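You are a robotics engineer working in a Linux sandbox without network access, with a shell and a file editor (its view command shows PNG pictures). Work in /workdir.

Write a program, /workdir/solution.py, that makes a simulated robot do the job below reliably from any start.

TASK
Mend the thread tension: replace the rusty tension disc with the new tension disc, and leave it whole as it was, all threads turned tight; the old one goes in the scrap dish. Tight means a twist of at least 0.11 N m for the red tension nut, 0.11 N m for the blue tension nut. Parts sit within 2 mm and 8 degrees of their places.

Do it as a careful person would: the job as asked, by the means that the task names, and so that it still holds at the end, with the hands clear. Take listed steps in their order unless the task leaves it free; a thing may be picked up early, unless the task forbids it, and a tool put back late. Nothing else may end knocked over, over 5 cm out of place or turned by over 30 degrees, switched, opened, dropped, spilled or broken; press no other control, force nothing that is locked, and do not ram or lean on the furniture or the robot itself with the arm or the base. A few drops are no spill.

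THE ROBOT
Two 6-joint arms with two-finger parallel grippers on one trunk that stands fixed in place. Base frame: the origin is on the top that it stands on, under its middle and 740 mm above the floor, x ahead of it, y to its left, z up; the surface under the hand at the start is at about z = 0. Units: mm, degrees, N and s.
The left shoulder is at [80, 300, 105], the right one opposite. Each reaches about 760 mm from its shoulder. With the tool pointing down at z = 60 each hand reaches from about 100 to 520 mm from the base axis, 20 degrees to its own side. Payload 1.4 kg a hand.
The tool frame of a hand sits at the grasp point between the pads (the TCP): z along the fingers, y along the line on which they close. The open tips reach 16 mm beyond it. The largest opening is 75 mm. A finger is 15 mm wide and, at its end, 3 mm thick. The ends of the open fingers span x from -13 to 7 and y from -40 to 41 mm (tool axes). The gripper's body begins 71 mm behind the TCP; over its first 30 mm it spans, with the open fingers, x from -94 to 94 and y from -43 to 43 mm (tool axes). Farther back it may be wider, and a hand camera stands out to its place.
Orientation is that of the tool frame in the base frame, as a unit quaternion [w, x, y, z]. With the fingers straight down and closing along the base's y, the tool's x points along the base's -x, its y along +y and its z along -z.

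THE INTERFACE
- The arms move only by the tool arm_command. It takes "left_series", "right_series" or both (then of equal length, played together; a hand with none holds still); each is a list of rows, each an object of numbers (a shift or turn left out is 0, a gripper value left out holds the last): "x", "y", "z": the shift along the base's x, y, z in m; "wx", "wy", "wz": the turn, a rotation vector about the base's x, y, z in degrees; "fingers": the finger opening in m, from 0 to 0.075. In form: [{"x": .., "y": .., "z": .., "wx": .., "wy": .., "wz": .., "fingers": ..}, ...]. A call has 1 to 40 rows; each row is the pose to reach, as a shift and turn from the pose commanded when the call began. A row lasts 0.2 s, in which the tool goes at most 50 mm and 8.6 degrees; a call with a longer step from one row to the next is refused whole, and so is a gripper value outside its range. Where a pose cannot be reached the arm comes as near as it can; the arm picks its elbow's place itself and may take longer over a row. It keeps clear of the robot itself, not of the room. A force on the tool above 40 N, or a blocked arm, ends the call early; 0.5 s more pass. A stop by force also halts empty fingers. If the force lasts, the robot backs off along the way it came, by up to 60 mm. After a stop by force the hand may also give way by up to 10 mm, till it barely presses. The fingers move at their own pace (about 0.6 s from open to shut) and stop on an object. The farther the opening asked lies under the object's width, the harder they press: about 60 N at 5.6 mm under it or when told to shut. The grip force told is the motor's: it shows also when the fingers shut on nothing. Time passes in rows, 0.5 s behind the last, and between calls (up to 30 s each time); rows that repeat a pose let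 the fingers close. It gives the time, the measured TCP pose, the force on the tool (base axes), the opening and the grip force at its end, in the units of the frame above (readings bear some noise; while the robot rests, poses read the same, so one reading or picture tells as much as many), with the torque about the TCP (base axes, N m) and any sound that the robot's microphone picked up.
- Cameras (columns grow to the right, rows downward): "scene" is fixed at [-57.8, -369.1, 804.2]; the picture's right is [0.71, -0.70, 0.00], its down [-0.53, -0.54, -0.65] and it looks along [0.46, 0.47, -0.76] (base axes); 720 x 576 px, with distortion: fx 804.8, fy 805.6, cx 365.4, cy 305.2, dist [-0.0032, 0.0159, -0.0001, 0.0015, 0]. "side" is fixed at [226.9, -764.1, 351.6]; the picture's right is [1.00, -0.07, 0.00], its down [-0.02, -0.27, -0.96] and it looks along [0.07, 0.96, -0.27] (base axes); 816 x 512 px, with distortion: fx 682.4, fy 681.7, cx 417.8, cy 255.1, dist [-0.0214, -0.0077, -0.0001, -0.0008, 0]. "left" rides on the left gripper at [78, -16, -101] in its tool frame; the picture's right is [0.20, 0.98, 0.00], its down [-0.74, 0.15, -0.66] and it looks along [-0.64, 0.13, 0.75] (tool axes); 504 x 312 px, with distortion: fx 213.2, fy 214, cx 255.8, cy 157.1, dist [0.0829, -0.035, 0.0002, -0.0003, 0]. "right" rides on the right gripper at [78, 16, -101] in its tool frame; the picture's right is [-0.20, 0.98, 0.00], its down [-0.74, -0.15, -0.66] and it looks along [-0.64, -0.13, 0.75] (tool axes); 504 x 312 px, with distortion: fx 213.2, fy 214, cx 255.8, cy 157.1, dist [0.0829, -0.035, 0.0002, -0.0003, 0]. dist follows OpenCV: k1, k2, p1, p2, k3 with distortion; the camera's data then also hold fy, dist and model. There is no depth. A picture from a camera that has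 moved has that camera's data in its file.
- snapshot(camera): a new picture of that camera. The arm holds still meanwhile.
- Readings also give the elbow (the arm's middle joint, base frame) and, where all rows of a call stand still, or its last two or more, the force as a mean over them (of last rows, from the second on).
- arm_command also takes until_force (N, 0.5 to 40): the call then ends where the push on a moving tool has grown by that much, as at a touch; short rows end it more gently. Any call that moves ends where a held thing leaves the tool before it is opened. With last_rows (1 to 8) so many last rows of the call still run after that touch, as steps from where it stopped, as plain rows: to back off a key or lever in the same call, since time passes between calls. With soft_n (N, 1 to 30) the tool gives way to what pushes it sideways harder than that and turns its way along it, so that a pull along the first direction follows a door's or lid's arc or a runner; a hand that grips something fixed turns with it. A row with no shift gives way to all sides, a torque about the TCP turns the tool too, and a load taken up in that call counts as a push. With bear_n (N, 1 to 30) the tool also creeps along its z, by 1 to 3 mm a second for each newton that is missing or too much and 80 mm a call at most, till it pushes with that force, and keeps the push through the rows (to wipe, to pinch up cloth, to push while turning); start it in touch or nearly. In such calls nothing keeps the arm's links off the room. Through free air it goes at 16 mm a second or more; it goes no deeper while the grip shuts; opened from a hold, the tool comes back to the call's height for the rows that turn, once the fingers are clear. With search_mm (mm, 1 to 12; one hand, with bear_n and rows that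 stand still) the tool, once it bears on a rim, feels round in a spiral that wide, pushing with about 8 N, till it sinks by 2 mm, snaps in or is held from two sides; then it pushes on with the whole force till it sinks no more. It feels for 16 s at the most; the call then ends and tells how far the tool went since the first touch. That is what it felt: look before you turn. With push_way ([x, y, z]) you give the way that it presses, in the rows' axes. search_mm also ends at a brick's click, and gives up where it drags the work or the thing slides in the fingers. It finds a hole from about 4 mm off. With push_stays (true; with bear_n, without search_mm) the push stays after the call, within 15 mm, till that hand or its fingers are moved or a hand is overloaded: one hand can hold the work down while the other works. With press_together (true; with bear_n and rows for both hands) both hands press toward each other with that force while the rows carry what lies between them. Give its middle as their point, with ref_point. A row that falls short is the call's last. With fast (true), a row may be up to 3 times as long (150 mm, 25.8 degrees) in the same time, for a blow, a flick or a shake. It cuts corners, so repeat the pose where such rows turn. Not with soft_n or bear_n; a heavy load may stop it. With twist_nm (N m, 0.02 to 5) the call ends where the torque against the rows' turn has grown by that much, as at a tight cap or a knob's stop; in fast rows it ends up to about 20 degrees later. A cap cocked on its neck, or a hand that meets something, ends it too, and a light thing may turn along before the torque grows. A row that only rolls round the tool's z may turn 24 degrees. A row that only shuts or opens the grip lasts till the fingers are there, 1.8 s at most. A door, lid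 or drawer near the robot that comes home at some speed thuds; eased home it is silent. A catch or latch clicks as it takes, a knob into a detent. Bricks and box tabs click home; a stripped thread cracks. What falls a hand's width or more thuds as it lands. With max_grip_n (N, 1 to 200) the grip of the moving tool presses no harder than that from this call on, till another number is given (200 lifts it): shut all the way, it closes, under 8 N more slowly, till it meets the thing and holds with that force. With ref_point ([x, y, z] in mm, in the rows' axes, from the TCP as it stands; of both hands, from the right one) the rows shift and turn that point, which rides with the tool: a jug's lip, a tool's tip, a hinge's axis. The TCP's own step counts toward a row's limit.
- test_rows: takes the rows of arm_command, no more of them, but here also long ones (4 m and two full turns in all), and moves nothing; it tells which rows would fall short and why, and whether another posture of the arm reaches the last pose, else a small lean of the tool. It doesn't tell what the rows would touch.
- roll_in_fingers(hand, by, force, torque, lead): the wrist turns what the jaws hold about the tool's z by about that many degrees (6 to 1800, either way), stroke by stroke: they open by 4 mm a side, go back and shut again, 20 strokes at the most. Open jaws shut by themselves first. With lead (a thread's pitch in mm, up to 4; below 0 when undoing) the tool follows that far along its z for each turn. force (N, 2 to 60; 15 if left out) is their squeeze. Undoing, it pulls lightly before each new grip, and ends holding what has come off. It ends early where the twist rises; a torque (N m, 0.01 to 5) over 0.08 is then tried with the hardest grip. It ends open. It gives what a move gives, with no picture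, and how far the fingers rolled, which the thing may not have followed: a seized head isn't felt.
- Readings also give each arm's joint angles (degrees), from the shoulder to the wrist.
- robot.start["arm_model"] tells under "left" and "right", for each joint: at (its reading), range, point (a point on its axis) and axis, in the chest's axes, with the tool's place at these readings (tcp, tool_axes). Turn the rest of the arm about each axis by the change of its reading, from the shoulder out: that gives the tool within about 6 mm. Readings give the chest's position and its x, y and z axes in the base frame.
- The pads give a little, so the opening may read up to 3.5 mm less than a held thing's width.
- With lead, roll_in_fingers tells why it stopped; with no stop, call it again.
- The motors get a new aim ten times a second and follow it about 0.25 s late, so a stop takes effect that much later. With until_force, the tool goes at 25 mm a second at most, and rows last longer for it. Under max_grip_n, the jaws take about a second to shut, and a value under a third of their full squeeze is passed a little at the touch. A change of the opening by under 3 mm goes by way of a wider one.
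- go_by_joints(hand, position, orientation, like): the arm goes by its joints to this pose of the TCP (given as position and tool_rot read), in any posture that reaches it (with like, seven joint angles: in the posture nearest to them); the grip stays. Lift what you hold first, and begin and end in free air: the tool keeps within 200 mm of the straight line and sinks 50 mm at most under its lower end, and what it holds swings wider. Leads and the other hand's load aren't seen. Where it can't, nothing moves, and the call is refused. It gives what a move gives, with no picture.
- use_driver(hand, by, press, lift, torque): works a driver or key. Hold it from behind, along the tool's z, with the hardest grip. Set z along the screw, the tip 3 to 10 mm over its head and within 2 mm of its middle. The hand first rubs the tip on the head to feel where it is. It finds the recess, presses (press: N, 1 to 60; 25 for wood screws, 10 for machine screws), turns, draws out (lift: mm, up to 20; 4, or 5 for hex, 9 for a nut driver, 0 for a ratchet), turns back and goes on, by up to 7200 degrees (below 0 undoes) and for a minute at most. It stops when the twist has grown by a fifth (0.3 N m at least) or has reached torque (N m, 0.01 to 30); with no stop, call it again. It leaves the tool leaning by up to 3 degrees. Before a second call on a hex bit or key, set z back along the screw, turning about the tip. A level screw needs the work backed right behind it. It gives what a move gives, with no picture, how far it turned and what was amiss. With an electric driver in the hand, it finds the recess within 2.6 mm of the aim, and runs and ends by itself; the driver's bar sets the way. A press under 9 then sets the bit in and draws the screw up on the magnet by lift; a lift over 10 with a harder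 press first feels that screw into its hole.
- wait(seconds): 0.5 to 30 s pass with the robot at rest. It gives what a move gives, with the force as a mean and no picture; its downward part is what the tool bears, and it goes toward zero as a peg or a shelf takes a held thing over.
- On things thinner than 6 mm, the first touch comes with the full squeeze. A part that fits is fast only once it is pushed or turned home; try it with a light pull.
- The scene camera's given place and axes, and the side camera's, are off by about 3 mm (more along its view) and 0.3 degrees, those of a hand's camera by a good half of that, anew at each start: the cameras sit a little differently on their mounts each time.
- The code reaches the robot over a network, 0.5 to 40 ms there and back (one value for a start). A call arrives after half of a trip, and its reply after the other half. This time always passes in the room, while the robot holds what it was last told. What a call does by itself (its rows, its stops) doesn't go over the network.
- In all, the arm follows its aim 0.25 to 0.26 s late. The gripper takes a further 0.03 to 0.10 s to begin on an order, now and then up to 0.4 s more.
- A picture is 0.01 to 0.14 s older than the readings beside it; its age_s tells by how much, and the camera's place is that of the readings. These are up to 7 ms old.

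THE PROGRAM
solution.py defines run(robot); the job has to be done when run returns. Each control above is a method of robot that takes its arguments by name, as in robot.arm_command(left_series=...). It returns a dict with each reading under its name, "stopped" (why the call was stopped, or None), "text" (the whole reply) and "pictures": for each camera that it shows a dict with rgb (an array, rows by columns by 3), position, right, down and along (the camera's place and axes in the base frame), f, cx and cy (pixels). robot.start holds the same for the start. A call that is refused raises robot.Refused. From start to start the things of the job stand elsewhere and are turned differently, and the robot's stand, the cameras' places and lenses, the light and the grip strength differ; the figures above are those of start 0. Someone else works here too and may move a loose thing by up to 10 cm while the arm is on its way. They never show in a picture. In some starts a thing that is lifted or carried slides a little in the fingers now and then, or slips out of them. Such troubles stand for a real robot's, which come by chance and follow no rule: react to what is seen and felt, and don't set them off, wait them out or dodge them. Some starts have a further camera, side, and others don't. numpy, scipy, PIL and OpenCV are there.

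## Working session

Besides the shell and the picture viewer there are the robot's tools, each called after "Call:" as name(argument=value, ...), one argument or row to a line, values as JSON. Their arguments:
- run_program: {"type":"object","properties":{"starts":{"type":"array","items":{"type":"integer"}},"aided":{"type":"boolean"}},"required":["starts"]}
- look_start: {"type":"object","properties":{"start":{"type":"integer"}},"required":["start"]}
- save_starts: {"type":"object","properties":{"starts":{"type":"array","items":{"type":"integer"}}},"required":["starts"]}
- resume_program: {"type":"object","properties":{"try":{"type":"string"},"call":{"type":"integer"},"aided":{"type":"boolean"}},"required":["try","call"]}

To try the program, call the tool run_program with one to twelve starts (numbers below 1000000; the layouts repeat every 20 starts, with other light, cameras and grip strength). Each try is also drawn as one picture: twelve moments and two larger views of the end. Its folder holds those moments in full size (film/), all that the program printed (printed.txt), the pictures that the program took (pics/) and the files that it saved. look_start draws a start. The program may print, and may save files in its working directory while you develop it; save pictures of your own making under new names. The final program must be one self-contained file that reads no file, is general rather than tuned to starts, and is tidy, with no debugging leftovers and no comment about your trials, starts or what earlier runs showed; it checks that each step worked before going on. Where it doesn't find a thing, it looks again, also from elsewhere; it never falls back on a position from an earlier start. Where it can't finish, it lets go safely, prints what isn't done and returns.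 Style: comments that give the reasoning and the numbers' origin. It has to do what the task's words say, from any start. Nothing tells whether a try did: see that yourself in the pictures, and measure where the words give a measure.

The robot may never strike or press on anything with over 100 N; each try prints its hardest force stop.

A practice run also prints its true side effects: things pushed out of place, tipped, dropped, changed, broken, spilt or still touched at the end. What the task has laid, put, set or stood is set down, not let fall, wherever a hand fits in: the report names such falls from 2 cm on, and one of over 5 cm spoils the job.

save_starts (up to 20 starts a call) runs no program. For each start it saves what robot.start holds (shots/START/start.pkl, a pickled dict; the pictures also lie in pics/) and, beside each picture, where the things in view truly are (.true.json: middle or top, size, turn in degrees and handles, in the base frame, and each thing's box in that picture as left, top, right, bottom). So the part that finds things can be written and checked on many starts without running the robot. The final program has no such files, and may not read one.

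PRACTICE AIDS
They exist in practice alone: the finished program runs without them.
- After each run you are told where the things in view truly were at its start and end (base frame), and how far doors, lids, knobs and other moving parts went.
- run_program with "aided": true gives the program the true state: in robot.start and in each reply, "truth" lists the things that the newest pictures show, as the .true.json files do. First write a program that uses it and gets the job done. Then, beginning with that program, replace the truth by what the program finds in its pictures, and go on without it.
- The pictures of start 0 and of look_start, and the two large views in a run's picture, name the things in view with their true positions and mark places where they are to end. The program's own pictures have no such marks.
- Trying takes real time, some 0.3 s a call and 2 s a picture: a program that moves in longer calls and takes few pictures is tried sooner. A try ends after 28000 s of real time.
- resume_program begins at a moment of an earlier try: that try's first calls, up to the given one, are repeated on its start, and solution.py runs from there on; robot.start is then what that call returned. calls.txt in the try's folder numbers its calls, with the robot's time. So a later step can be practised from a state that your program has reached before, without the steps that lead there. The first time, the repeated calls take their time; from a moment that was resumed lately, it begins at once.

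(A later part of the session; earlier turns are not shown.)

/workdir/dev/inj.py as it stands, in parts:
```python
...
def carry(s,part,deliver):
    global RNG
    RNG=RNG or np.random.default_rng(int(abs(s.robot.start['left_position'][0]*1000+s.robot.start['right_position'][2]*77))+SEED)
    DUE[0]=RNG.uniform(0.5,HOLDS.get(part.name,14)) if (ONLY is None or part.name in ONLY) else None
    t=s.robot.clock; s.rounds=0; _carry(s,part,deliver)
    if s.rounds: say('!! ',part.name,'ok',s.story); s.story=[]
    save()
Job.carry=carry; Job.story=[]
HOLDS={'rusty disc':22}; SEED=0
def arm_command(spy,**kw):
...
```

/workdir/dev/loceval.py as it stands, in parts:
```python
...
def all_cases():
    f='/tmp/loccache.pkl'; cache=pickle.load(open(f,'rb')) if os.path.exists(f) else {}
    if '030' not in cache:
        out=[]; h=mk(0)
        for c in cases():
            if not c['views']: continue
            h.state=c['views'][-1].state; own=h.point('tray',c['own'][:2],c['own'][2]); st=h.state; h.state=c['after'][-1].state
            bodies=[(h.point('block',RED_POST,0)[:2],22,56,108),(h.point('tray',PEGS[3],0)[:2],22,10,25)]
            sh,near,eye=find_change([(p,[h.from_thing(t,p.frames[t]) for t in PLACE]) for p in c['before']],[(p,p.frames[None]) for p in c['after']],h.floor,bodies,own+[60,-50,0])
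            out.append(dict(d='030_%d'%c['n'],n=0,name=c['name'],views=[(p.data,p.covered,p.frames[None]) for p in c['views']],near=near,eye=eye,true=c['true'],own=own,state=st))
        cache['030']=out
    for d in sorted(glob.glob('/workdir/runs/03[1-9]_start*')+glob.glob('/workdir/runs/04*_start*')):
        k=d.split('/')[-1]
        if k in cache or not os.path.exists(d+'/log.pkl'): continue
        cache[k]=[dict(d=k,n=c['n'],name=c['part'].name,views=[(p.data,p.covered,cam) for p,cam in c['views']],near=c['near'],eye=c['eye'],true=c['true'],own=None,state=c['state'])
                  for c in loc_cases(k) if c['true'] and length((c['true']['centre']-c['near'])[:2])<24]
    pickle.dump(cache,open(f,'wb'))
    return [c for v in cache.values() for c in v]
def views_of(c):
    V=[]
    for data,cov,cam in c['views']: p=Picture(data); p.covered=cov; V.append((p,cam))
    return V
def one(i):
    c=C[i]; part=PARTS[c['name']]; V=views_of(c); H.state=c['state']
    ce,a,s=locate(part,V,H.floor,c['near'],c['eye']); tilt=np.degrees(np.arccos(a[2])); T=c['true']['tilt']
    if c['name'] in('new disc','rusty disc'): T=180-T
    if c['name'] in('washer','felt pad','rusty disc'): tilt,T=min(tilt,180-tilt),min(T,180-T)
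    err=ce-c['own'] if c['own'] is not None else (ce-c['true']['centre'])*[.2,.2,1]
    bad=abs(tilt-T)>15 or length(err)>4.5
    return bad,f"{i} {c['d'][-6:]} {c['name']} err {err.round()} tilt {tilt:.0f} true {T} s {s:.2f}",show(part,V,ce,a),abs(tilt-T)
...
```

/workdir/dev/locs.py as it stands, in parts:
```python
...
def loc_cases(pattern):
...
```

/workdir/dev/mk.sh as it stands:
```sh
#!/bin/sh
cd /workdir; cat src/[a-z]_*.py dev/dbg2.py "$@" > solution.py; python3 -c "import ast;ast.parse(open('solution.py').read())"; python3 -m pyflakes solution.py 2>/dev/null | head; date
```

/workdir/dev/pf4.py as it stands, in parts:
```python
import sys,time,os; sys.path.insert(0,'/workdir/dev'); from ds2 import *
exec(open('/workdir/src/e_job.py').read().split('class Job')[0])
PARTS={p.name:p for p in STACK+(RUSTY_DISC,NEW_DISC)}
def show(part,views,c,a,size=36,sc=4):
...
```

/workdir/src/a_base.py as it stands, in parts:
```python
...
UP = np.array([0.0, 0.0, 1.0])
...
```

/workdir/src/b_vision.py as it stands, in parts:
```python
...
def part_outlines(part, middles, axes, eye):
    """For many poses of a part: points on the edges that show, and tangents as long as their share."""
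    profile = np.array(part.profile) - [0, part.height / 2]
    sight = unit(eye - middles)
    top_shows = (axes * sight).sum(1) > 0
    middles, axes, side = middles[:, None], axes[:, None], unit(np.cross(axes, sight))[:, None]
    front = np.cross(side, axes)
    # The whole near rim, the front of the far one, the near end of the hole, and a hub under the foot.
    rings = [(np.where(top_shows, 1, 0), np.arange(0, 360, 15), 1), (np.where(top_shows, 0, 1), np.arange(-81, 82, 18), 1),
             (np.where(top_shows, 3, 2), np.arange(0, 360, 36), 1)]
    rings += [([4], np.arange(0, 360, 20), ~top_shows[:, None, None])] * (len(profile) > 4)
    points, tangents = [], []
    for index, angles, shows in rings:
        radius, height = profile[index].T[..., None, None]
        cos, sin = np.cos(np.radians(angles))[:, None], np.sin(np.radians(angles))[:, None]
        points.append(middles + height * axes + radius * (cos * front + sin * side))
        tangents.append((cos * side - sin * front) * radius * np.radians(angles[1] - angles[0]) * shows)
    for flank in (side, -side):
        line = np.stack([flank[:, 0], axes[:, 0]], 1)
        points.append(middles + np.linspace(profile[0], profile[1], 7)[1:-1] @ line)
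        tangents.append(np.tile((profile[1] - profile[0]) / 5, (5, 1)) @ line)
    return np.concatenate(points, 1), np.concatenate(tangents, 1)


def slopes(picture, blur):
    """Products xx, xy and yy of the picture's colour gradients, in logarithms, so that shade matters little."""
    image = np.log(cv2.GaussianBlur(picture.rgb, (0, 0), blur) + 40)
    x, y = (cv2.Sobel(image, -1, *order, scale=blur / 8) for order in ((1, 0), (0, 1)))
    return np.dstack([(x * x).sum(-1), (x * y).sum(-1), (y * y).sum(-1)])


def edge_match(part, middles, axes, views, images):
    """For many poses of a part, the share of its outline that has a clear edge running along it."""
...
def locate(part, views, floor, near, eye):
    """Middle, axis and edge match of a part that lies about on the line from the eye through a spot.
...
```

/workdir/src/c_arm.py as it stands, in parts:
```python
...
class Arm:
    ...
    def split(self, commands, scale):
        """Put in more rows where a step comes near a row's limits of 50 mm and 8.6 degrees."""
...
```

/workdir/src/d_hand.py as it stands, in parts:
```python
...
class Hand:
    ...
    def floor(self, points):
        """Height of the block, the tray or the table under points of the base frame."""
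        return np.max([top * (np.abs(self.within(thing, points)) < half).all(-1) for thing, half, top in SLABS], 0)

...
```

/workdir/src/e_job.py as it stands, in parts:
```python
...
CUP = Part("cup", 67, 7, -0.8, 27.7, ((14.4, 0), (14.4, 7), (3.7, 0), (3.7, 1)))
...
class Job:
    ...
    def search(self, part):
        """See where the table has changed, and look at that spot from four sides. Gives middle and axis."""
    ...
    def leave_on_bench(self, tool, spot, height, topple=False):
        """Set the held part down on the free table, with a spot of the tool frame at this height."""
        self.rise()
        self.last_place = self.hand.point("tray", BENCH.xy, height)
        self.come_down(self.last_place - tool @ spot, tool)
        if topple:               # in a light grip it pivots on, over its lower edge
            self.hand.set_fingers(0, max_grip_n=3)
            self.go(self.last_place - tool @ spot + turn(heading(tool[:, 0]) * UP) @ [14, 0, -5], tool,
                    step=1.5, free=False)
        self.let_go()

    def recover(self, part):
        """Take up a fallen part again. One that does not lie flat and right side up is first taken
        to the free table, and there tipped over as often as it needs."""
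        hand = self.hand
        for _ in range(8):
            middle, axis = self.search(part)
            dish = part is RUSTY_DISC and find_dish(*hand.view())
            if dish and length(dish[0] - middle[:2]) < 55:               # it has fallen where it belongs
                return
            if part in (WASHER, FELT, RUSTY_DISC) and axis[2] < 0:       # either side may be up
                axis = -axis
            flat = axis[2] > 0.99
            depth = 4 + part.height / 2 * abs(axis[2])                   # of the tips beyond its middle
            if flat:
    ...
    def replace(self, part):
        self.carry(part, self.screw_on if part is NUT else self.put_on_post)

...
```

Call:
run_program(
  starts=[20,22],
  aided=true,
)

```text
start 20: the program ran to its end; ended at 742 s after 412 calls; force stops 0; side effects: none; picture: runs/033_start20/film.png
truly, at the start (base frame, mm): tension block middle [340.0, 38.0, 52.0], turned -90.0 degrees; felt pad middle [341.0, 83.0, 54.0], turned -90.0 degrees; tension disc middle [287.0, 213.0, 22.0], turned -90.0 degrees; tension disc middle [341.0, 83.0, 61.0], turned -90.0 degrees; felt pad middle [341.0, 83.0, 65.0], turned -90.0 degrees; spring cup middle [341.0, 83.0, 70.0], turned -90.0 degrees; cone spring middle [341.0, 83.0, 79.0], turned -90.0 degrees; stop washer middle [341.0, 83.0, 90.0], turned -90.0 degrees; felt pad middle [340.0, -7.0, 54.0], turned -90.0 degrees; tension disc middle [340.0, -7.0, 58.0], turned -90.0 degrees; tension disc middle [340.0, -7.0, 61.0], turned -90.0 degrees; felt pad middle [340.0, -7.0, 65.0], turned -90.0 degrees; spring cup middle [340.0, -7.0, 71.0], turned -90.0 degrees; cone spring middle [340.0, -7.0, 79.0], turned -90.0 degrees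; stop washer middle [340.0, -7.0, 90.0], turned -90.0 degrees; red tension nut middle [341.0, 83.0, 100.0], turned -90.0 degrees
truly, at the end (base frame, mm): tension block middle [340.0, 38.0, 52.0], turned -90.0 degrees; felt pad middle [341.0, 83.0, 54.0], turned -90.0 degrees; tension disc middle [448.0, 363.0, 2.0], turned -151.0 degrees; tension disc middle [341.0, 83.0, 61.0], turned -90.0 degrees; felt pad middle [341.0, 83.0, 65.0], turned -90.0 degrees; spring cup middle [341.0, 83.0, 70.0], turned -90.0 degrees; cone spring middle [341.0, 83.0, 79.0], turned -90.0 degrees; stop washer middle [341.0, 83.0, 90.0], turned -90.0 degrees; felt pad middle [340.0, -7.0, 54.0], turned -90.0 degrees; tension disc middle [340.0, -7.0, 58.0], turned -90.0 degrees; tension disc middle [340.0, -7.0, 61.0], turned -90.0 degrees; felt pad middle [340.0, -7.0, 65.0], turned -90.0 degrees; spring cup middle [340.0, -7.0, 71.0], turned -90.0 degrees; cone spring middle [340.0, -7.0, 79.0], turned -90.0 degrees; stop washer middle [340.0, -7.0, 90.0], turned -90.0 degrees; red tension nut middle [341.0, 83.0, 100.0], turned -90.0 degrees
[104 183s] !! upper disc ['x', '180', 'w31', '0', 'w31']
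[222 409s] !! new disc ['x', '180', 'w0', '180', 'w32', '180', 'w30', '0', 'w30']
[285 532s] !! upper disc ['x', '180', 'w30', '0', 'w31']
[381 724s] !! new disc ['x', '180', 'w30', '180', 'w30', '0', 'w30']
Done.
[390 742s] real 746 in calls 654

start 22: the program ran to its end; ended at 1164 s after 642 calls; force stops 0; side effects: none; picture: runs/033_start22/film.png
truly, at the start (base frame, mm): tension block middle [297.0, 101.0, 52.0], turned -87.0 degrees; felt pad middle [294.0, 146.0, 54.0], turned -87.0 degrees; tension disc middle [296.0, 282.0, 22.0], turned -87.0 degrees; tension disc middle [294.0, 146.0, 61.0], turned -87.0 degrees; felt pad middle [294.0, 146.0, 65.0], turned -87.0 degrees; spring cup middle [294.0, 146.0, 70.0], turned -87.0 degrees; cone spring middle [294.0, 146.0, 79.0], turned -87.0 degrees; stop washer middle [294.0, 146.0, 90.0], turned -87.0 degrees; felt pad middle [300.0, 57.0, 54.0], turned -87.0 degrees; tension disc middle [300.0, 57.0, 58.0], turned -87.0 degrees; tension disc middle [300.0, 57.0, 61.0], turned -87.0 degrees; felt pad middle [300.0, 57.0, 65.0], turned -87.0 degrees; spring cup middle [300.0, 57.0, 71.0], turned -87.0 degrees; cone spring middle [300.0, 57.0, 79.0], turned -87.0 degrees; stop washer middle [300.0, 57.0, 90.0], turned -87.0 degrees; red tension nut middle [294.0, 146.0, 100.0], turned -87.0 degrees
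truly, at the end (base frame, mm): tension block middle [297.0, 101.0, 52.0], turned -87.0 degrees; felt pad middle [294.0, 146.0, 54.0], turned -87.0 degrees; tension disc middle [447.0, 442.0, 2.0], turned -168.0 degrees; tension disc middle [294.0, 146.0, 61.0], turned -87.0 degrees; felt pad middle [294.0, 146.0, 65.0], turned -87.0 degrees; spring cup middle [294.0, 146.0, 70.0], turned -87.0 degrees; cone spring middle [294.0, 146.0, 79.0], turned -87.0 degrees; stop washer middle [294.0, 146.0, 90.0], turned -87.0 degrees; felt pad middle [300.0, 57.0, 54.0], turned -87.0 degrees; tension disc middle [300.0, 57.0, 58.0], turned -87.0 degrees; tension disc middle [300.0, 57.0, 61.0], turned -87.0 degrees; felt pad middle [300.0, 57.0, 65.0], turned -87.0 degrees; spring cup middle [300.0, 57.0, 71.0], turned -87.0 degrees; cone spring middle [300.0, 57.0, 79.0], turned -87.0 degrees; stop washer middle [300.0, 57.0, 90.0], turned -87.0 degrees; red tension nut middle [294.0, 146.0, 100.0], turned -87.0 degrees
[141 262s] !! upper disc ['x', '180', 'w0', '180', 'w30', '180', 'w30', '0', 'w31']
[340 644s] !! new disc ['x', '180', 'w30', '180', 'w0', '180', 'w0', '180', 'w32', '180', 'w30', '0', 'w0', '0', 'w30']
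[403 769s] !! upper disc ['x', '180', 'w30', '0', 'w31']
[598 1147s] !! new disc ['x', '180', 'w30', '180', 'w30', '180', 'w30', '180', 'w31', '180', 'w32', '0', 'w31']
Done.
[607 1164s] real 1180 in calls 1039
```

```bash
cd /workdir; for s in 20 22; do grep -h "located\|before release\|shut\|contact move\|came down\|!!" runs/033_start$s/full.txt | python3 -c "
import sys,re
out=[]
for l in sys.stdin:
    l=re.sub(r'^\[\d+ \d+s\]\s*','',l.strip())
    if l.startswith('located'): out.append('\nL'+re.search(r'\[[^]]*\]',l).group(0).replace(' ','').replace('.',','))
    elif l.startswith('came'): out.append('cd'+re.search(r'lag (\[[^]]*\])',l).group(1).split()[-1].rstrip(']')+'/'+re.search(r'tips z (\S+)',l).group(1))
    elif l.startswith('shut'): out.append('w'+l.split()[1])
    elif l.startswith('contact'): 
        if float(re.search(r'foot z (\S+)',l).group(1))<15: out.append('drag'+re.search(r'lag (\[[^]]*\])',l).group(1))
    elif l.startswith('before'): out.append('rel '+re.sub(r'true-est \[[^]]*\]','',l[15:]).replace('disc',''))
    else: out.append('\n'+l[:14])
print(' '.join(out))
"; done | cut -c1-170
```

```text
w31.6 drag[ 0.18 -0.08  0.96] cd0.96/-0.7 
L[-61,123,] cd5.01/1.7 w31.3 cd1.85/11.2 drag[-3.62  1.86  2.8 ] rel upper  tilt 75 z [-1.0, 31.0]  32.2 7.6 
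L[-81,120,] cd1.74/-1.3 w31.3 
!! upper disc  drag[-0.94  0.09  0.88] cd0.88/-0.4 
L[-60,125,] cd/1.8 w0.0 
L[-102,169,] cd3.22/-1.8 w31.6 drag[-0.99 -0.12  1.12] cd1.12/-0.7 rel new  tilt 0 z [1.0, 5.0]  31.6 59.6 
L[-60,125,] cd5.16/1.8 w30.1 cd5.58/14.9 rel new  tilt 104 z [-3.0, 36.0]  31.0 6.0 
L[-83,117,] cd1.71/-1.3 w30.1 
!! new disc [' drag[-0.89 -0.06  1.11] cd1.11/-0.2 
L[-60,124,] cd4.69/1.7 w29.8 cd1.99/11.1 drag[-5.23  0.87  2.51] rel upper  tilt 70 z [-4.0, 35.0]  30.7 6.3 
L[-77,120,] cd1.44/-1.6 w31.3 
!! upper disc  drag[-0.54  0.32  1.44] cd1.44/0.2 
L[-61,125,] cd5.26/1.9 w30.1 cd2.79/12.8 rel new  tilt 81 z [-4.0, 36.0]  31.0 6.6 
L[-57,127,] cd4.75/1.6 w30.1 cd4.18/14.6 rel new  tilt 99 z [-3.0, 36.0]  31.0 7.1 
L[-83,114,] cd1.63/-1.4 w30.4 
!! new disc [' drag[ 0.15 -0.17  1.16] cd1.16/-0.1
w31.6 drag[-0.95 -0.63  0.34] cd0.34/-1.6 
L[-62,122,] cd3.43/1.5 w0.0 
L[49,154,] cd2.68/-2.3 w30.3 drag[-0.42 -0.38  1.15] cd1.15/-2.1 rel upper  tilt 180 z [1.0, 4.0]  30.3 53.5 
L[-61,124,] cd4.21/1.1 w29.9 drag[-0.11  1.84  0.61] cd0.49/10.5 drag[-4.67  1.18  1.26] rel upper  tilt 69 z [-4.0, 34.0]  30.9 6.4 
L[-74,119,] cd1.46/-1.5 w30.9 
!! upper disc  drag[-0.06 -0.08  2.21] cd2.21/0.3 
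L[-61,125,] cd3.81/1.1 w30.3 drag[-0.66  2.52  1.17] cd1.28/11.8 drag[-7.21  1.73  0.75] rel new  tilt 80 z [-4.0, 36.0]  30.9 5.8 
L[-57,128,] cd3.58/0.7 w0.0 
L[-122,199,] cd5.21/2.2 w0.0 
L[-122,200,] cd1.87/-2.1 w31.6 drag[ 0.96 -0.75  1.41] cd1.41/-1.7 rel new  tilt 2 z [0.0, 6.0]  31.6 53.7 
L[-63,125,] cd3.07/0.3 w30.3 cd2.94/12.4 drag[-5.35  1.25  2.31] rel new  tilt 114 z [-3.0, 34.0]  30.9 6.8 
L[-78,116,] cd2.53/-0.5 w0.0 
L[-78,104,] cd0.29/-2.7 w30.3 
!! new disc [' drag[0.31 0.68 1.21] cd1.21/-1.8 
L[-60,124,] cd4.23/0.8 w29.9 drag[-0.56  1.14  0.75] cd0.92/11.2 drag[-4.7   0.79  0.54] rel upper  tilt 77 z [-4.0, 36.0]  30.9 6.6 
L[-76,118,] cd0.81/-2.2 w30.9 
!! upper disc  drag[ 0.54 -0.61  0.8 ] cd0.79/-1.7 
L[-59,126,] cd2.86/0.4 w30.3 drag[ 0.03 -1.06  0.59] cd0.35/10.0 drag[-6.66 -0.15 -0.54] rel new  tilt 79 z [-4.0, 36.0]  30.9 6.1 
L[-52,126,] cd3.46/0.4 w30.3 drag[-0.55  0.18  1.05] cd/10.1 drag[-6.42  0.23 -0.29] rel new  tilt 78 z [-3.0, 36.0]  30.9 6.2 
L[-54,128,] cd3.31/0.2 w30.3 cd2.86/10.6 drag[-7.14  2.1   0.84] rel new  tilt 81 z [-4.0, 36.0]  31.3 6.0 
L[-56,129,] cd3.27/0.4 w30.6 cd1.56/11.7 drag[-6.    0.53  0.11] rel new  tilt 81 z [-4.0, 37.0]  30.9 5.8 
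L[-55,131,] cd3.02/0.1 w32.0 drag[-0.61  0.4  -0.11] cd/9.5 drag[-0.61  0.2   1.48] rel new  tilt 124 z [-5.0, 34.0]  32.6 6.8 
L[-73,120,] cd0.21/-2.8 w31.3 
!! new disc [' drag[-0.13  0.24  0.71] cd0.71/-2.2
```

```bash
cd /workdir && sed -i 's/@ \[14, 0, -5\], tool,/@ [18, 0, -10], tool,/; s/        for _ in range(8):\n            middle, axis = self.search/XX/' src/e_job.py && python3 - <<'E'
s=open('/workdir/src/e_job.py').read()
s=s.replace("        for _ in range(8):\n            middle, axis = self.search","        for _ in range(10):\n            middle, axis = self.search")
open('/workdir/src/e_job.py','w').write(s)
s=open('/workdir/dev/inj.py').read()
s=s.replace("RNG.uniform(0.5,HOLDS.get(part.name,14))","RNG.uniform(*HOLDS.get(part.name,(0.5,14)))").replace("HOLDS={'rusty disc':22}","HOLDS={'rusty disc':(0.5,22)}")
open('/workdir/dev/inj.py','w').write(s)
E
echo "ONLY=('red nut','spring','cup'); HOLDS={'red nut':(3,7),'spring':(4,8),'cup':(4,8)}; SEED=1" > /tmp/o.py; dev/mk.sh dev/inj.py /tmp/o.py
```

```text
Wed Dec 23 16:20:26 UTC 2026
```

Call:
run_program(
  starts=[20,23,25,26],
  aided=true,
)

```text
start 20: the program ran to its end; ended at 1301 s after 808 calls; force stops 0; side effects: tension red nut on the floor; picture: runs/034_start20/film.png
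truly, at the start (base frame, mm): tension block middle [340.0, 38.0, 52.0], turned -90.0 degrees; felt pad middle [341.0, 83.0, 54.0], turned -90.0 degrees; tension disc middle [287.0, 213.0, 22.0], turned -90.0 degrees; tension disc middle [341.0, 83.0, 61.0], turned -90.0 degrees; felt pad middle [341.0, 83.0, 65.0], turned -90.0 degrees; spring cup middle [341.0, 83.0, 70.0], turned -90.0 degrees; cone spring middle [341.0, 83.0, 79.0], turned -90.0 degrees; stop washer middle [341.0, 83.0, 90.0], turned -90.0 degrees; felt pad middle [340.0, -7.0, 54.0], turned -90.0 degrees; tension disc middle [340.0, -7.0, 58.0], turned -90.0 degrees; tension disc middle [340.0, -7.0, 61.0], turned -90.0 degrees; felt pad middle [340.0, -7.0, 65.0], turned -90.0 degrees; spring cup middle [340.0, -7.0, 71.0], turned -90.0 degrees; cone spring middle [340.0, -7.0, 79.0], turned -90.0 degrees; stop washer middle [340.0, -7.0, 90.0], turned -90.0 degrees; red tension nut middle [341.0, 83.0, 100.0], turned -90.0 degrees
truly, at the end (base frame, mm): tension block middle [341.0, 38.0, 52.0], turned -90.0 degrees; felt pad middle [341.0, 83.0, 54.0], turned -92.0 degrees; tension disc middle [341.0, 83.0, 58.0], turned -110.0 degrees; tension disc middle [341.0, 83.0, 61.0], turned -92.0 degrees; felt pad middle [341.0, 83.0, 65.0], turned -92.0 degrees; spring cup middle [341.0, 83.0, 70.0], turned 71.0 degrees; cone spring middle [343.0, 82.0, 83.0], turned -112.0 degrees; stop washer middle [341.0, 84.0, 94.0], turned -94.0 degrees; felt pad middle [340.0, -7.0, 54.0], turned -90.0 degrees; tension disc middle [340.0, -7.0, 58.0], turned -90.0 degrees; tension disc middle [340.0, -7.0, 61.0], turned -90.0 degrees; felt pad middle [340.0, -7.0, 65.0], turned -90.0 degrees;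 spring cup middle [340.0, -7.0, 71.0], turned -90.0 degrees; cone spring middle [340.0, -7.0, 79.0], turned -90.0 degrees; stop washer middle [340.0, -7.0, 90.0], turned -90.0 degrees; red tension nut middle [-390.0, 140.0, -732.0], turned -35.0 degrees
With the red nut: a part has slipped out of the fingers.
[151 271s] !!  red nut ok ['z119', '27', 'w23', '0', 'w24']
With the spring: a part has slipped out of the fingers.
[217 370s] !!  spring ok ['z77', '0', 'w18']
With the cup: a part has slipped out of the fingers.
[299 510s] !!  cup ok ['z72', '10(true 0)', 'w28', '0', 'w29']
With the cup: a part has slipped out of the fingers.
With the cup: the cup is not where it should be.
[545 892s] !!  cup ok ['z112', 'w6', 'w6', 'w6', 'w6', '180', 'w28', '0(true 180) FAR', 'w29']
With the spring: a part has slipped out of the fingers.
With the spring: the spring is not where it should be.
[679 1107s] !!  spring ok ['z124', 'w6', 'w6', 'w6', 'w6', '0 FAR', 'w0', '93(true 0) FAR', 'w15', '0 FAR', 'w18']
With the red nut: a part has slipped out of the fingers.
With the red nut: the fingers do not find the nut.
[806 1298s] !! FAILED ['z121', '0(true 137) FAR', 'w24', '58(true 180) FAR', '90(true 180) FAR', '66(true 180) FAR', '90(true 180) FAR']
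Stopped: the red nut has fallen and is nowhere to be seen.
Not done: put on the red nut; tighten the blue nut.
[808 1301s] real 1477 in calls 1384

start 23: the program ran to its end; ended at 1255 s after 781 calls; force stops 0; side effects: none; picture: runs/034_start23/film.png
truly, at the start (base frame, mm): tension block middle [125.0, 37.0, 52.0], turned -86.0 degrees; felt pad middle [121.0, 81.0, 54.0], turned -86.0 degrees; tension disc middle [164.0, 219.0, 22.0], turned -95.0 degrees; tension disc middle [121.0, 81.0, 61.0], turned -86.0 degrees; felt pad middle [121.0, 81.0, 65.0], turned -86.0 degrees; spring cup middle [121.0, 81.0, 70.0], turned -86.0 degrees; cone spring middle [121.0, 81.0, 79.0], turned -86.0 degrees; stop washer middle [121.0, 81.0, 90.0], turned -86.0 degrees; felt pad middle [128.0, -8.0, 54.0], turned -86.0 degrees; tension disc middle [128.0, -8.0, 58.0], turned -86.0 degrees; tension disc middle [128.0, -8.0, 61.0], turned -86.0 degrees; felt pad middle [128.0, -8.0, 65.0], turned -86.0 degrees; spring cup middle [128.0, -8.0, 71.0], turned -86.0 degrees; cone spring middle [128.0, -8.0, 79.0], turned -86.0 degrees; stop washer middle [128.0, -8.0, 90.0], turned -86.0 degrees; red tension nut middle [121.0, 81.0, 100.0], turned -86.0 degrees
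truly, at the end (base frame, mm): tension block middle [125.0, 37.0, 52.0], turned -86.0 degrees; felt pad middle [122.0, 82.0, 54.0], turned -113.0 degrees; tension disc middle [122.0, 82.0, 58.0], turned -145.0 degrees; tension disc middle [122.0, 82.0, 61.0], turned -145.0 degrees; felt pad middle [121.0, 82.0, 64.0], turned -173.0 degrees; spring cup middle [121.0, 82.0, 67.0], turned -137.0 degrees; cone spring middle [122.0, 82.0, 79.0], turned 110.0 degrees; stop washer middle [122.0, 82.0, 90.0], turned -168.0 degrees; felt pad middle [128.0, -8.0, 54.0], turned -86.0 degrees; tension disc middle [128.0, -8.0, 58.0], turned -86.0 degrees; tension disc middle [128.0, -8.0, 61.0], turned -86.0 degrees; felt pad middle [128.0, -8.0, 65.0], turned -86.0 degrees; spring cup middle [128.0, -8.0, 71.0], turned -86.0 degrees; cone spring middle [128.0, -8.0, 79.0], turned -86.0 degrees; stop washer middle [128.0, -8.0, 90.0], turned -86.0 degrees; red tension nut middle [121.0, 82.0, 100.0], turned 93.0 degrees
With the red nut: a part has slipped out of the fingers.
[107 194s] !!  red nut ok ['z122', '0', 'w24']
With the spring: a part has slipped out of the fingers.
[179 300s] !!  spring ok ['z55', '0', 'w18']
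With the cup: a part has slipped out of the fingers.
[228 375s] !!  cup ok ['z124', '0', 'w28']
With the cup: a part has slipped out of the fingers.
[456 750s] !!  cup ok ['z121', '162', 'w28', '0(true 180)', 'w29']
With the spring: a part has slipped out of the fingers.
With the spring: the spring is not where it should be.
[538 863s] !!  spring ok ['z126', 'w6', 'w6', 'w6', 'w6', '0', 'w18']
With the red nut: a part has slipped out of the fingers.
[752 1228s] !!  red nut ok ['z121', '90', 'w24', '90', 'w24', '0', 'w23', 'w23', 'w23', 'w23']
Done.
[781 1256s] real 1861 in calls 1799

start 25: the program ran to its end; ended at 1036 s after 640 calls; force stops 3, the hardest at 40 N; side effects: none; picture: runs/034_start25/film.png
truly, at the start (base frame, mm): tension block middle [240.0, 91.0, 52.0], turned -78.0 degrees; tension disc middle [225.0, 246.0, 22.0], turned -86.0 degrees; tension disc middle [230.0, 135.0, 61.0], turned -78.0 degrees; felt pad middle [230.0, 135.0, 65.0], turned -78.0 degrees; spring cup middle [230.0, 135.0, 70.0], turned -78.0 degrees; cone spring middle [230.0, 135.0, 79.0], turned -78.0 degrees; stop washer middle [230.0, 135.0, 90.0], turned -78.0 degrees; tension disc middle [250.0, 47.0, 58.0], turned -78.0 degrees; tension disc middle [250.0, 47.0, 61.0], turned -78.0 degrees; felt pad middle [250.0, 47.0, 65.0], turned -78.0 degrees; spring cup middle [250.0, 47.0, 71.0], turned -78.0 degrees; cone spring middle [250.0, 47.0, 79.0], turned -78.0 degrees; stop washer middle [250.0, 47.0, 90.0], turned -78.0 degrees; red tension nut middle [230.0, 135.0, 100.0], turned -78.0 degrees; blue tension nut middle [250.0, 47.0, 99.0], turned -78.0 degrees; rusty tension disc middle [230.0, 135.0, 58.0], turned -78.0 degrees
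truly, at the end (base frame, mm): tension block middle [240.0, 91.0, 52.0], turned -78.0 degrees; felt pad middle [230.0, 135.0, 54.0], turned -78.0 degrees; tension disc middle [231.0, 136.0, 58.0], turned -115.0 degrees; tension disc middle [230.0, 135.0, 61.0], turned -79.0 degrees; felt pad middle [231.0, 135.0, 65.0], turned -79.0 degrees; spring cup middle [283.0, 200.0, 8.0], turned -115.0 degrees; cone spring middle [255.0, 338.0, 15.0], turned -107.0 degrees; stop washer middle [295.0, 250.0, 22.0], turned -70.0 degrees; tension disc middle [250.0, 48.0, 58.0], turned -78.0 degrees; tension disc middle [250.0, 47.0, 61.0], turned -78.0 degrees; felt pad middle [250.0, 48.0, 65.0], turned -78.0 degrees; spring cup middle [250.0, 48.0, 71.0], turned -78.0 degrees; cone spring middle [250.0, 48.0, 79.0], turned -78.0 degrees; stop washer middle [250.0, 48.0, 90.0], turned -78.0 degrees; red tension nut middle [283.0, 430.0, 28.0], turned -49.0 degrees; blue tension nut middle [250.0, 48.0, 99.0], turned -78.0 degrees
With the red nut: a part has slipped out of the fingers.
[121 206s] !!  red nut ok ['z123', '0', 'w24']
With the spring: a part has slipped out of the fingers.
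[188 302s] !!  spring ok ['z126', '0', 'w17']
With the cup: a part has slipped out of the fingers.
[235 372s] !!  cup ok ['z123', '0', 'w28']
With the cup: a part has slipped out of the fingers.
With the cup: the cup is not where it should be.
[637 1032s] !! FAILED ['z119', 'w6', 'w6', 'w6', 'w6', '0(true 21)', 'w0', '17', 'w0', '17', 'w0', '17', 'w0', '18', 'w0', '9(true 21)', 'w0', '0(true 21)', 'w0', '18', 'w0', '0(true 21)', 'w0', '17', 'w0']
Stopped: the fallen cup cannot be taken up right side up.
Not done: put on the cup; put on the spring; put on the washer; put on the red nut; tighten the blue nut.
[640 1036s] real 1345 in calls 1274

start 26: the program ran to its end; ended at 1430 s after 855 calls; force stops 5, the hardest at 40 N; side effects: none; picture: runs/034_start26/film.png
truly, at the start (base frame, mm): tension block middle [300.0, 97.0, 52.0], turned -85.0 degrees; felt pad middle [295.0, 142.0, 54.0], turned -85.0 degrees; tension disc middle [228.0, 266.0, 22.0], turned -85.0 degrees; tension disc middle [295.0, 142.0, 61.0], turned -85.0 degrees; felt pad middle [295.0, 142.0, 65.0], turned -85.0 degrees; spring cup middle [295.0, 142.0, 70.0], turned -85.0 degrees; cone spring middle [295.0, 142.0, 79.0], turned -85.0 degrees; stop washer middle [295.0, 142.0, 90.0], turned -85.0 degrees; felt pad middle [304.0, 53.0, 54.0], turned -85.0 degrees; tension disc middle [304.0, 53.0, 58.0], turned -85.0 degrees; tension disc middle [304.0, 53.0, 61.0], turned -85.0 degrees; felt pad middle [304.0, 53.0, 65.0], turned -85.0 degrees; spring cup middle [304.0, 53.0, 71.0], turned -85.0 degrees; cone spring middle [304.0, 53.0, 79.0], turned -85.0 degrees; stop washer middle [304.0, 53.0, 90.0], turned -85.0 degrees; red tension nut middle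 [295.0, 142.0, 100.0], turned -85.0 degrees
truly, at the end (base frame, mm): tension block middle [300.0, 97.0, 52.0], turned -85.0 degrees; felt pad middle [296.0, 143.0, 54.0], turned -85.0 degrees; tension disc middle [295.0, 142.0, 58.0], turned -123.0 degrees; tension disc middle [296.0, 142.0, 61.0], turned -86.0 degrees; felt pad middle [296.0, 142.0, 65.0], turned -86.0 degrees; spring cup middle [304.0, 215.0, 4.0], turned 142.0 degrees; cone spring middle [256.0, 359.0, 15.0], turned -135.0 degrees; stop washer middle [285.0, 392.0, 22.0], turned -65.0 degrees; felt pad middle [304.0, 53.0, 54.0], turned -85.0 degrees; tension disc middle [304.0, 53.0, 58.0], turned -85.0 degrees; tension disc middle [304.0, 53.0, 61.0], turned -85.0 degrees; felt pad middle [304.0, 53.0, 65.0], turned -85.0 degrees; spring cup middle [304.0, 53.0, 71.0], turned -85.0 degrees; cone spring middle [304.0, 53.0, 79.0], turned -85.0 degrees; stop washer middle [304.0, 53.0, 90.0], turned -85.0 degrees; red tension nut middle [280.0, 452.0, 28.0], turned -159.0 degrees
With the red nut: a part has slipped out of the fingers.
[237 443s] !!  red nut ok ['z121', '180', 'w24', '180', 'w24', '90', 'w23', '90', 'w23', '0', 'w23']
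With the spring: a part has slipped out of the fingers.
[340 610s] !!  spring ok ['z128', '108(true 0)', 'w19', '0', 'w18']
With the cup: a part has slipped out of the fingers.
[424 753s] !!  cup ok ['z51', '11(true 0)', 'w29', '0', 'w28']
With the cup: a part has slipped out of the fingers.
With the cup: the cup is not where it should be.
[852 1426s] !! FAILED ['z121', 'w6', 'w6', 'w6', 'w6', '0', 'w0', '0', 'w0', '0', 'w0', '0', 'w0', '0', 'w0', '0', 'w0', '0', 'w0', '0', 'w0', '0', 'w0', '0', 'w0']
Stopped: the fallen cup cannot be taken up right side up.
Not done: put on the cup; put on the spring; put on the washer; put on the red nut; tighten the blue nut.
[855 1430s] real 1687 in calls 1574
```

```bash
cd /workdir; for s in 25 26; do tac runs/034_start$s/full.txt | sed '/-- drop/q' | tac | grep -v "fit \|held\|contact\|settled\|change" | cut -c1-210 | sed -n '1p;7,21p'; echo; done; tac runs/034_start20/full.txt | sed '/-- drop/q' | tac | grep -v "fit " | cut -c1-190 | head -40
```

```text
[364 572s] -- drop cup at [195. -33.] 119
[414 634s]    located cup [140.  22.] 7.5 axis [0. 0. 1.] match 0.69 true tilt 21 z [-2.0, 19.0] off [-2.  5.  0.]
[414 634s]    roll -55 r 248
[419 648s]    came down lag [ 0.1  -0.33 23.81] tips z 20.8 rot [ 0. -0. -0.] F [ 0.7 -2.6 23.2] q [ 32.   5. 120.  56.  91. -47.]
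[420 648s]    >> arm_command ['stops so far: 1, the hardest at 40 N', 'stopped in row 1 (left hand): the force on the tool passed its limit at 40 N (the readings are from after the stop); the commanded pose is 
[420 648s]    shut 0.0
[421 650s]    >> arm_command ['stops so far: 1, the hardest at 40 N']
[422 652s]    >> arm_command ['stops so far: 1, the hardest at 40 N']
[423 657s]    >> arm_command ['stops so far: 1, the hardest at 40 N']
[425 661s]    >> arm_command ['stops so far: 1, the hardest at 40 N']
[427 666s]    >> arm_command ['stops so far: 1, the hardest at 40 N']
[429 669s]    >> arm_command ['stops so far: 1, the hardest at 40 N']
[431 672s]    >> arm_command ['stops so far: 1, the hardest at 40 N']
[433 674s]    >> arm_command ['stops so far: 1, the hardest at 40 N']
[435 675s]    >> arm_command ['stops so far: 1, the hardest at 40 N']
[437 677s]    >> arm_command ['stops so far: 1, the hardest at 40 N']

[579 992s] -- drop cup at [231.  26.] 121
[629 1054s]    located cup [148.  36.] 2.7 axis [0. 0. 1.] match 0.86 true tilt 0 z [0.0, 7.0] off [ 6. -4.  1.]
[629 1054s]    roll 25 r 252
[634 1065s]    came down lag [ 0.3  -1.05 23.67] tips z 20.7 rot [-1. -1. -0.] F [ 2.6  1.9 21.5] q [ 16.   8. 116.  53.  90.  21.]
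[635 1066s]    shut 0.0
[653 1094s]    located cup [148.  36.] 3.3 axis [0. 0. 1.] match 0.83 true tilt 0 z [0.0, 7.0] off [ 6. -5.  1.]
[653 1094s]    roll 25 r 251
[658 1106s]    came down lag [ 1.1  -1.49 23.58] tips z 20.6 rot [-1. -1. -0.] F [ 3.2  2.4 19.4] q [ 16.   8. 116.  53.  90.  21.]
[659 1107s]    shut 0.0
[677 1134s]    located cup [148.  35.] 4.1 axis [0. 0. 1.] match 0.85 true tilt 0 z [0.0, 7.0] off [ 6. -6. -0.]
[677 1134s]    roll 25 r 251
[682 1145s]    came down lag [-1.04 -0.53 23.77] tips z 20.8 rot [-1. -0. -0.] F [ 1.6  1.4 21.1] q [ 16.   8. 117.  53.  90.  21.]
[683 1146s]    shut 0.0
[701 1173s]    located cup [147.  35.] 5.2 axis [0. 0. 1.] match 0.83 true tilt 0 z [0.0, 7.0] off [ 7. -6. -1.]
[701 1173s]    roll 60 r 250
[706 1185s]    came down lag [-0.62 -1.44 22.98] tips z 20.0 rot [-1. -1. -0.] F [ 0.4  3.4 21.4] q [ 12.   4. 121.  52.  90.  51.]

[709 1153s] -- drop red nut at [178.  35.] 121
[718 1170s]    change 0.82 [46. 44.]
[718 1170s]    change 0.12 [ 88. -58.]
[718 1170s]    change 0.12 [ 71. -15.]
[726 1178s]    located red nut [49. 42.] 12.7 axis [0. 0. 1.] match 0.50 true tilt 137 z [3.0, 35.0] off [ -3. -27.   6.]
[726 1178s]    roll -85 r 302
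[731 1193s]    came down lag [-0.48  0.78  2.01] tips z 5.2 rot [-0.  0.  0.] F [-0.9 -0.7  4.7] q [ 14.  13. 114.  53.  87. -75.]
[732 1194s]    shut 23.9
[733 1196s]      contact move: foot z 36.5 lag [0.73 1.2  0.25]  F [ 0.1  0.5 -1.3]
[733 1196s] == screw_on real 1376 in calls 1299
[736 1201s]      held red nut tilt 144 z [117.0, 149.0] true-est [-13.18 -22.71   5.61] open 23.9
[736 1201s]    load red nut [ 0.49  0.   13.74] -> [-3.81  0.   13.74] open 23.9
[738 1204s]      held red nut tilt 144 z [105.0, 138.0] true-est [-18.49 -22.95   5.46] open 23.9
[740 1207s]      held red nut tilt 144 z [106.0, 138.0] true-est [-18.3  -21.64   6.25] open 23.9
[742 1209s]      held red nut tilt 144 z [105.0, 138.0] true-est [-17.69 -21.77   5.45] open 23.9
[744 1212s]      held red nut tilt 144 z [106.0, 139.0] true-est [-18.22 -21.45   6.91] open 23.9
[746 1215s]      held red nut tilt 144 z [105.0, 137.0] true-est [-18.1  -21.64   5.7 ] open 23.9
[748 1217s]      held red nut tilt 144 z [106.0, 138.0] true-est [-18.54 -22.25   6.21] open 23.9
[748 1217s]    settled block z 108.0 [-1.6   0.86  0.22] in 6
[749 1219s]      contact move: foot z 102.7 lag [-1.27  0.72  2.67]  F [ 2.6 -1.8  2.2]
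[750 1222s]      contact move: foot z 102.3 lag [-1.97  0.23  2.25] shake F [ 0.5 -0.3 -0.3]
[752 1223s]      held red nut tilt 144 z [108.0, 141.0] true-est [-17.72 -21.78   6.75] open 23.9
[752 1223s]    load red nut [-3.81  0.   13.74] -> [ 1.29  0.   13.74] open 23.9
[754 1226s]      held red nut tilt 144 z [104.0, 137.0] true-est [-13.49 -24.23   5.95] open 23.9
[756 1228s]      held red nut tilt 144 z [106.0, 138.0] true-est [-13.13 -23.     6.23] open 23.9
[758 1231s]      held red nut tilt 144 z [105.0, 138.0] true-est [-13.69 -23.97   5.6 ] open 23.9
[758 1231s]    settled block z 108.0 [-0.16  0.09 -0.09] in 3
[759 1233s]      contact move: foot z 101.4 lag [-0.84  0.14  1.4 ]  F [ 2.5 -1.8  1.7]
[760 1234s]      contact move: foot z 98.9 lag [-1.74 -0.42  1.87]  F [ 2.1 -1.6  1.7]
[761 1236s]      roll tips z 96.3 lag [ 0.83 -2.65  1.37] tz 0.02 q6 -105 lag 0.6 24.2 25.7
[763 1241s]    >> arm_command ['heard: thud']
[774 1260s]    change 0.15 [ 71. -14.]
[774 1260s]    change 0.11 [ 89. -58.]
[774 1260s]    change 0.08 [137.  10.]
[782 1268s]    located red nut [54. 48.] 42.4 axis [ 0.84 -0.14  0.53] match 0.43 true tilt 180 z [-740.0, -725.0] off [-756. -142. -774.]
[790 1278s]    located red nut [ 84. -35.] 19.2 axis [ 0.46 -0.89  0.  ] match 0.17 true tilt 180 z [-740.0, -725.0] off [-675. -105. -751.]
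[798 1288s]    located red nut [ 93. -75.] 29.2 axis [ 0.89 -0.18  0.41] match 0.39 true tilt 180 z [-740.0, -725.0] off [-634.  -96. -761.]
[806 1298s]    located red nut [125.   1.] 26.7 axis [0.27 0.96 0.  ] match 0.35 true tilt 180 z [-740.0, -725.0] off [-712.  -70. -759.]
[806 1298s] !! FAILED ['z121', '0(true 137) FAR', 'w24', '58(true 180) FAR', '90(true 180) FAR', '66(true 180) FAR', '90(true 180) FAR']
[808 1301s] real 1477 in calls 1384
```

```bash
cd /workdir && cat > /tmp/sh.py <<'E'
import sys; sys.path.insert(0,'/workdir/dev'); from locs import *
rows=[]
for pat,name,sel in (('034_start20','cup',slice(2,4)),('034_start23','cup',slice(1,3)),('034_start25','cup',slice(1,2)),('034_start26','cup',slice(2,3)),('034_start20','nut',slice(2,3)),('034_start26','spring',slice(0,1))):
    for c in [c for c in loc_cases(pat) if name in c['part'].name][sel]:
        print(pat,c['n'],c['r'][0].round(),c['r'][1].round(2),round(c['r'][2],2))
        rows.append(show(c['part'],c['views'],c['r'][0],c['r'][1],58,3))
if len(rows)%2: rows.append(rows[0]*0)
cv2.imwrite('/tmp/v.png',np.vstack([np.hstack(rows[k:k+2]) for k in range(0,len(rows),2)]))
E
python3 /tmp/sh.py
```

```text
034_start20 497 [306. 182.   2.] [ 0.  0. -1.] 0.81
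034_start20 527 [443. 397.   4.] [0. 0. 1.] 0.88
034_start23 384 [225. 170.  10.] [ 0.01  0.31 -0.95] 0.79
034_start23 414 [335. 355.   4.] [0. 0. 1.] 0.75
034_start25 414 [285. 195.   4.] [0. 0. 1.] 0.69
034_start26 629 [298. 219.   4.] [0. 0. 1.] 0.86
034_start20 726 [362. 287.  14.] [0. 0. 1.] 0.5
034_start26 296 [291. 253.  14.] [-0.03  0.95 -0.3 ] 0.52
```

View /tmp/v.png

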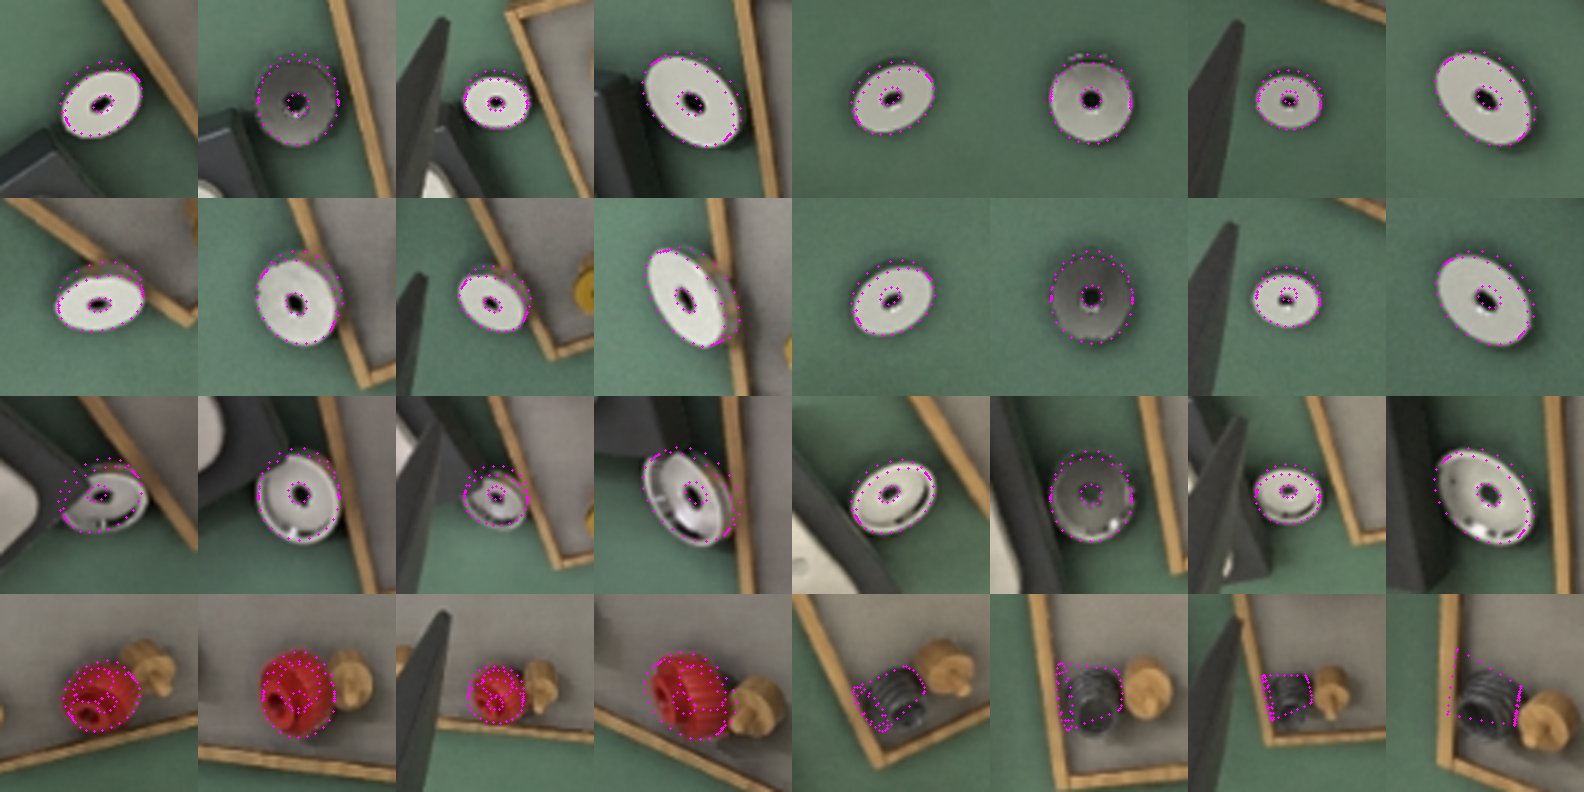

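```bash
cd /workdir && sed -i "s/c\['true'\]\['centre'\]-c\['near'\])\[:2\])<24/c['true']['centre']-c['near'])[:2])<34/" dev/loceval.py && sed -i "s/np.arange(0, 360, 36), 1)/np.arange(0, 360, 36), float(__import__('os').environ.get('HOLE',1)))/" src/b_vision.py && sed -i 's/bad=abs(tilt-T)>15 or length(err)>4.5/bad=abs(tilt-T)>15/' dev/loceval.py && for h in 1 2 3; do HOLE=$h ONLY=cup python3 dev/loceval.py | sed 's/err \[[^]]*\]//g'; done
```

```text
131 tart23 cup  tilt 180 true 155 s 0.72 | 132 tart23 cup  tilt 0 true 180 s 0.75 | 140 tart25 cup  tilt 0 true 21 s 0.69 | 146 tart25 cup  tilt 0 true 21 s 0.67 | 147 tart25 cup  tilt 0 true 21 s 0.68
5 bad of 42 >7deg 8
132 tart23 cup  tilt 0 true 180 s 0.75 | 140 tart25 cup  tilt 0 true 21 s 0.71 | 141 tart25 cup  tilt 0 true 21 s 0.70 | 143 tart25 cup  tilt 0 true 21 s 0.71 | 145 tart25 cup  tilt 0 true 21 s 0.71 | 146 tart25 cup  tilt 0 true 21 s 0.70 | 147 tart25 cup  tilt 0 true 21 s 0.70
7 bad of 42 >7deg 8
131 tart23 cup  tilt 180 true 155 s 0.76 | 140 tart25 cup  tilt 0 true 21 s 0.74 | 141 tart25 cup  tilt 0 true 21 s 0.73 | 142 tart25 cup  tilt 0 true 21 s 0.72 | 143 tart25 cup  tilt 0 true 21 s 0.73 | 144 tart25 cup  tilt 0 true 21 s 0.73 | 146 tart25 cup  tilt 0 true 21 s 0.73
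7 bad of 42 >7deg 8
```

```bash
cd /workdir && cat > /tmp/cupo.py <<'E'
import sys; sys.path.insert(0,'/workdir/dev'); from loceval import *
import pf4
C=[c for c in all_cases() if c['name']=='cup' and (c['true']['tilt']<3 or c['true']['tilt']>177)]
C+=[dict(d='x20',views=[(p.data,p.covered,cam) for p,cam in c['views']],near=c['near'],eye=c['eye'],true={'tilt':180},state=c['state']) for c in loc_cases('034_start20') if c['n'] in(497,527)]
H=mk(0); seen=set()
for c in C:
    if c['d'] in seen and c['d'].endswith('26'): continue
    seen.add(c['d'])
    V=views_of(c); H.state=c['state']; ce,a,s=locate(CUP,V,H.floor,c['near'],c['eye']); ims=[slopes(p,.7) for p,_ in V]; out=[]
    for hole in ('1','3'):
      os.environ['HOLE']=hole; r=[]
      for sg in (1,-1):
        m=ce.copy(); rg=np.random.default_rng(0)
        for st in (3,2,1,.5,.3):
            M=m+st*rg.normal(size=(400,3)); M[0]=m; sc=edge_match(CUP,M,np.tile(sg*UP+[1e-4,0,0],(400,1)),V,ims); m=M[sc.argmax()]
        r.append((sc.max(),m[2]-H.floor(m)))
      out.append('%.2f %.2f (z %.0f %.0f)'%(r[0][0],r[1][0],r[0][1],r[1][1]))
    os.environ['HOLE']='1'
    print(c['d'][-7:],c['true']['tilt'],*out)
E
python3 /tmp/cupo.py
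```

```text
030_20 0 0.78 0.68 (z 4 4) 0.80 0.66 (z 4 -1)
030_24 0 0.81 0.73 (z 5 5) 0.79 0.66 (z 5 -2)
030_25 0 0.75 0.68 (z 5 4) 0.76 0.61 (z 5 -1)
030_26 0 0.76 0.69 (z 5 5) 0.76 0.59 (z 5 5)
030_28 0 0.79 0.70 (z 5 5) 0.80 0.68 (z 6 1)
030_29 0 0.84 0.74 (z 5 5) 0.87 0.68 (z 5 -1)
start20 0 0.74 0.68 (z 17 17) 0.73 0.65 (z 18 14)
start20 0 0.80 0.70 (z 4 4) 0.83 0.66 (z 3 -2)
start24 0 0.76 0.68 (z 4 3) 0.76 0.61 (z 6 1)
start24 0 0.77 0.69 (z 4 3) 0.77 0.61 (z 5 1)
start29 0 0.86 0.76 (z 5 5) 0.88 0.69 (z 5 0)
start20 0 0.73 0.67 (z 17 17) 0.72 0.66 (z 18 13)
start20 0 0.85 0.74 (z 6 6) 0.87 0.69 (z 5 -0)
start20 180 0.79 0.81 (z 3 1) 0.81 0.83 (z 3 1)
start23 0 0.77 0.68 (z 4 4) 0.77 0.60 (z 4 1)
start23 180 0.75 0.74 (z 5 3) 0.76 0.77 (z 6 3)
start25 0 0.76 0.68 (z 3 3) 0.76 0.61 (z 4 -3)
start26 0 0.67 0.62 (z 17 16) 0.67 0.57 (z 17 15)
x20 180 0.79 0.81 (z 3 1) 0.81 0.83 (z 3 1)
x20 180 0.88 0.85 (z 4 3) 0.89 0.87 (z 5 1)
```

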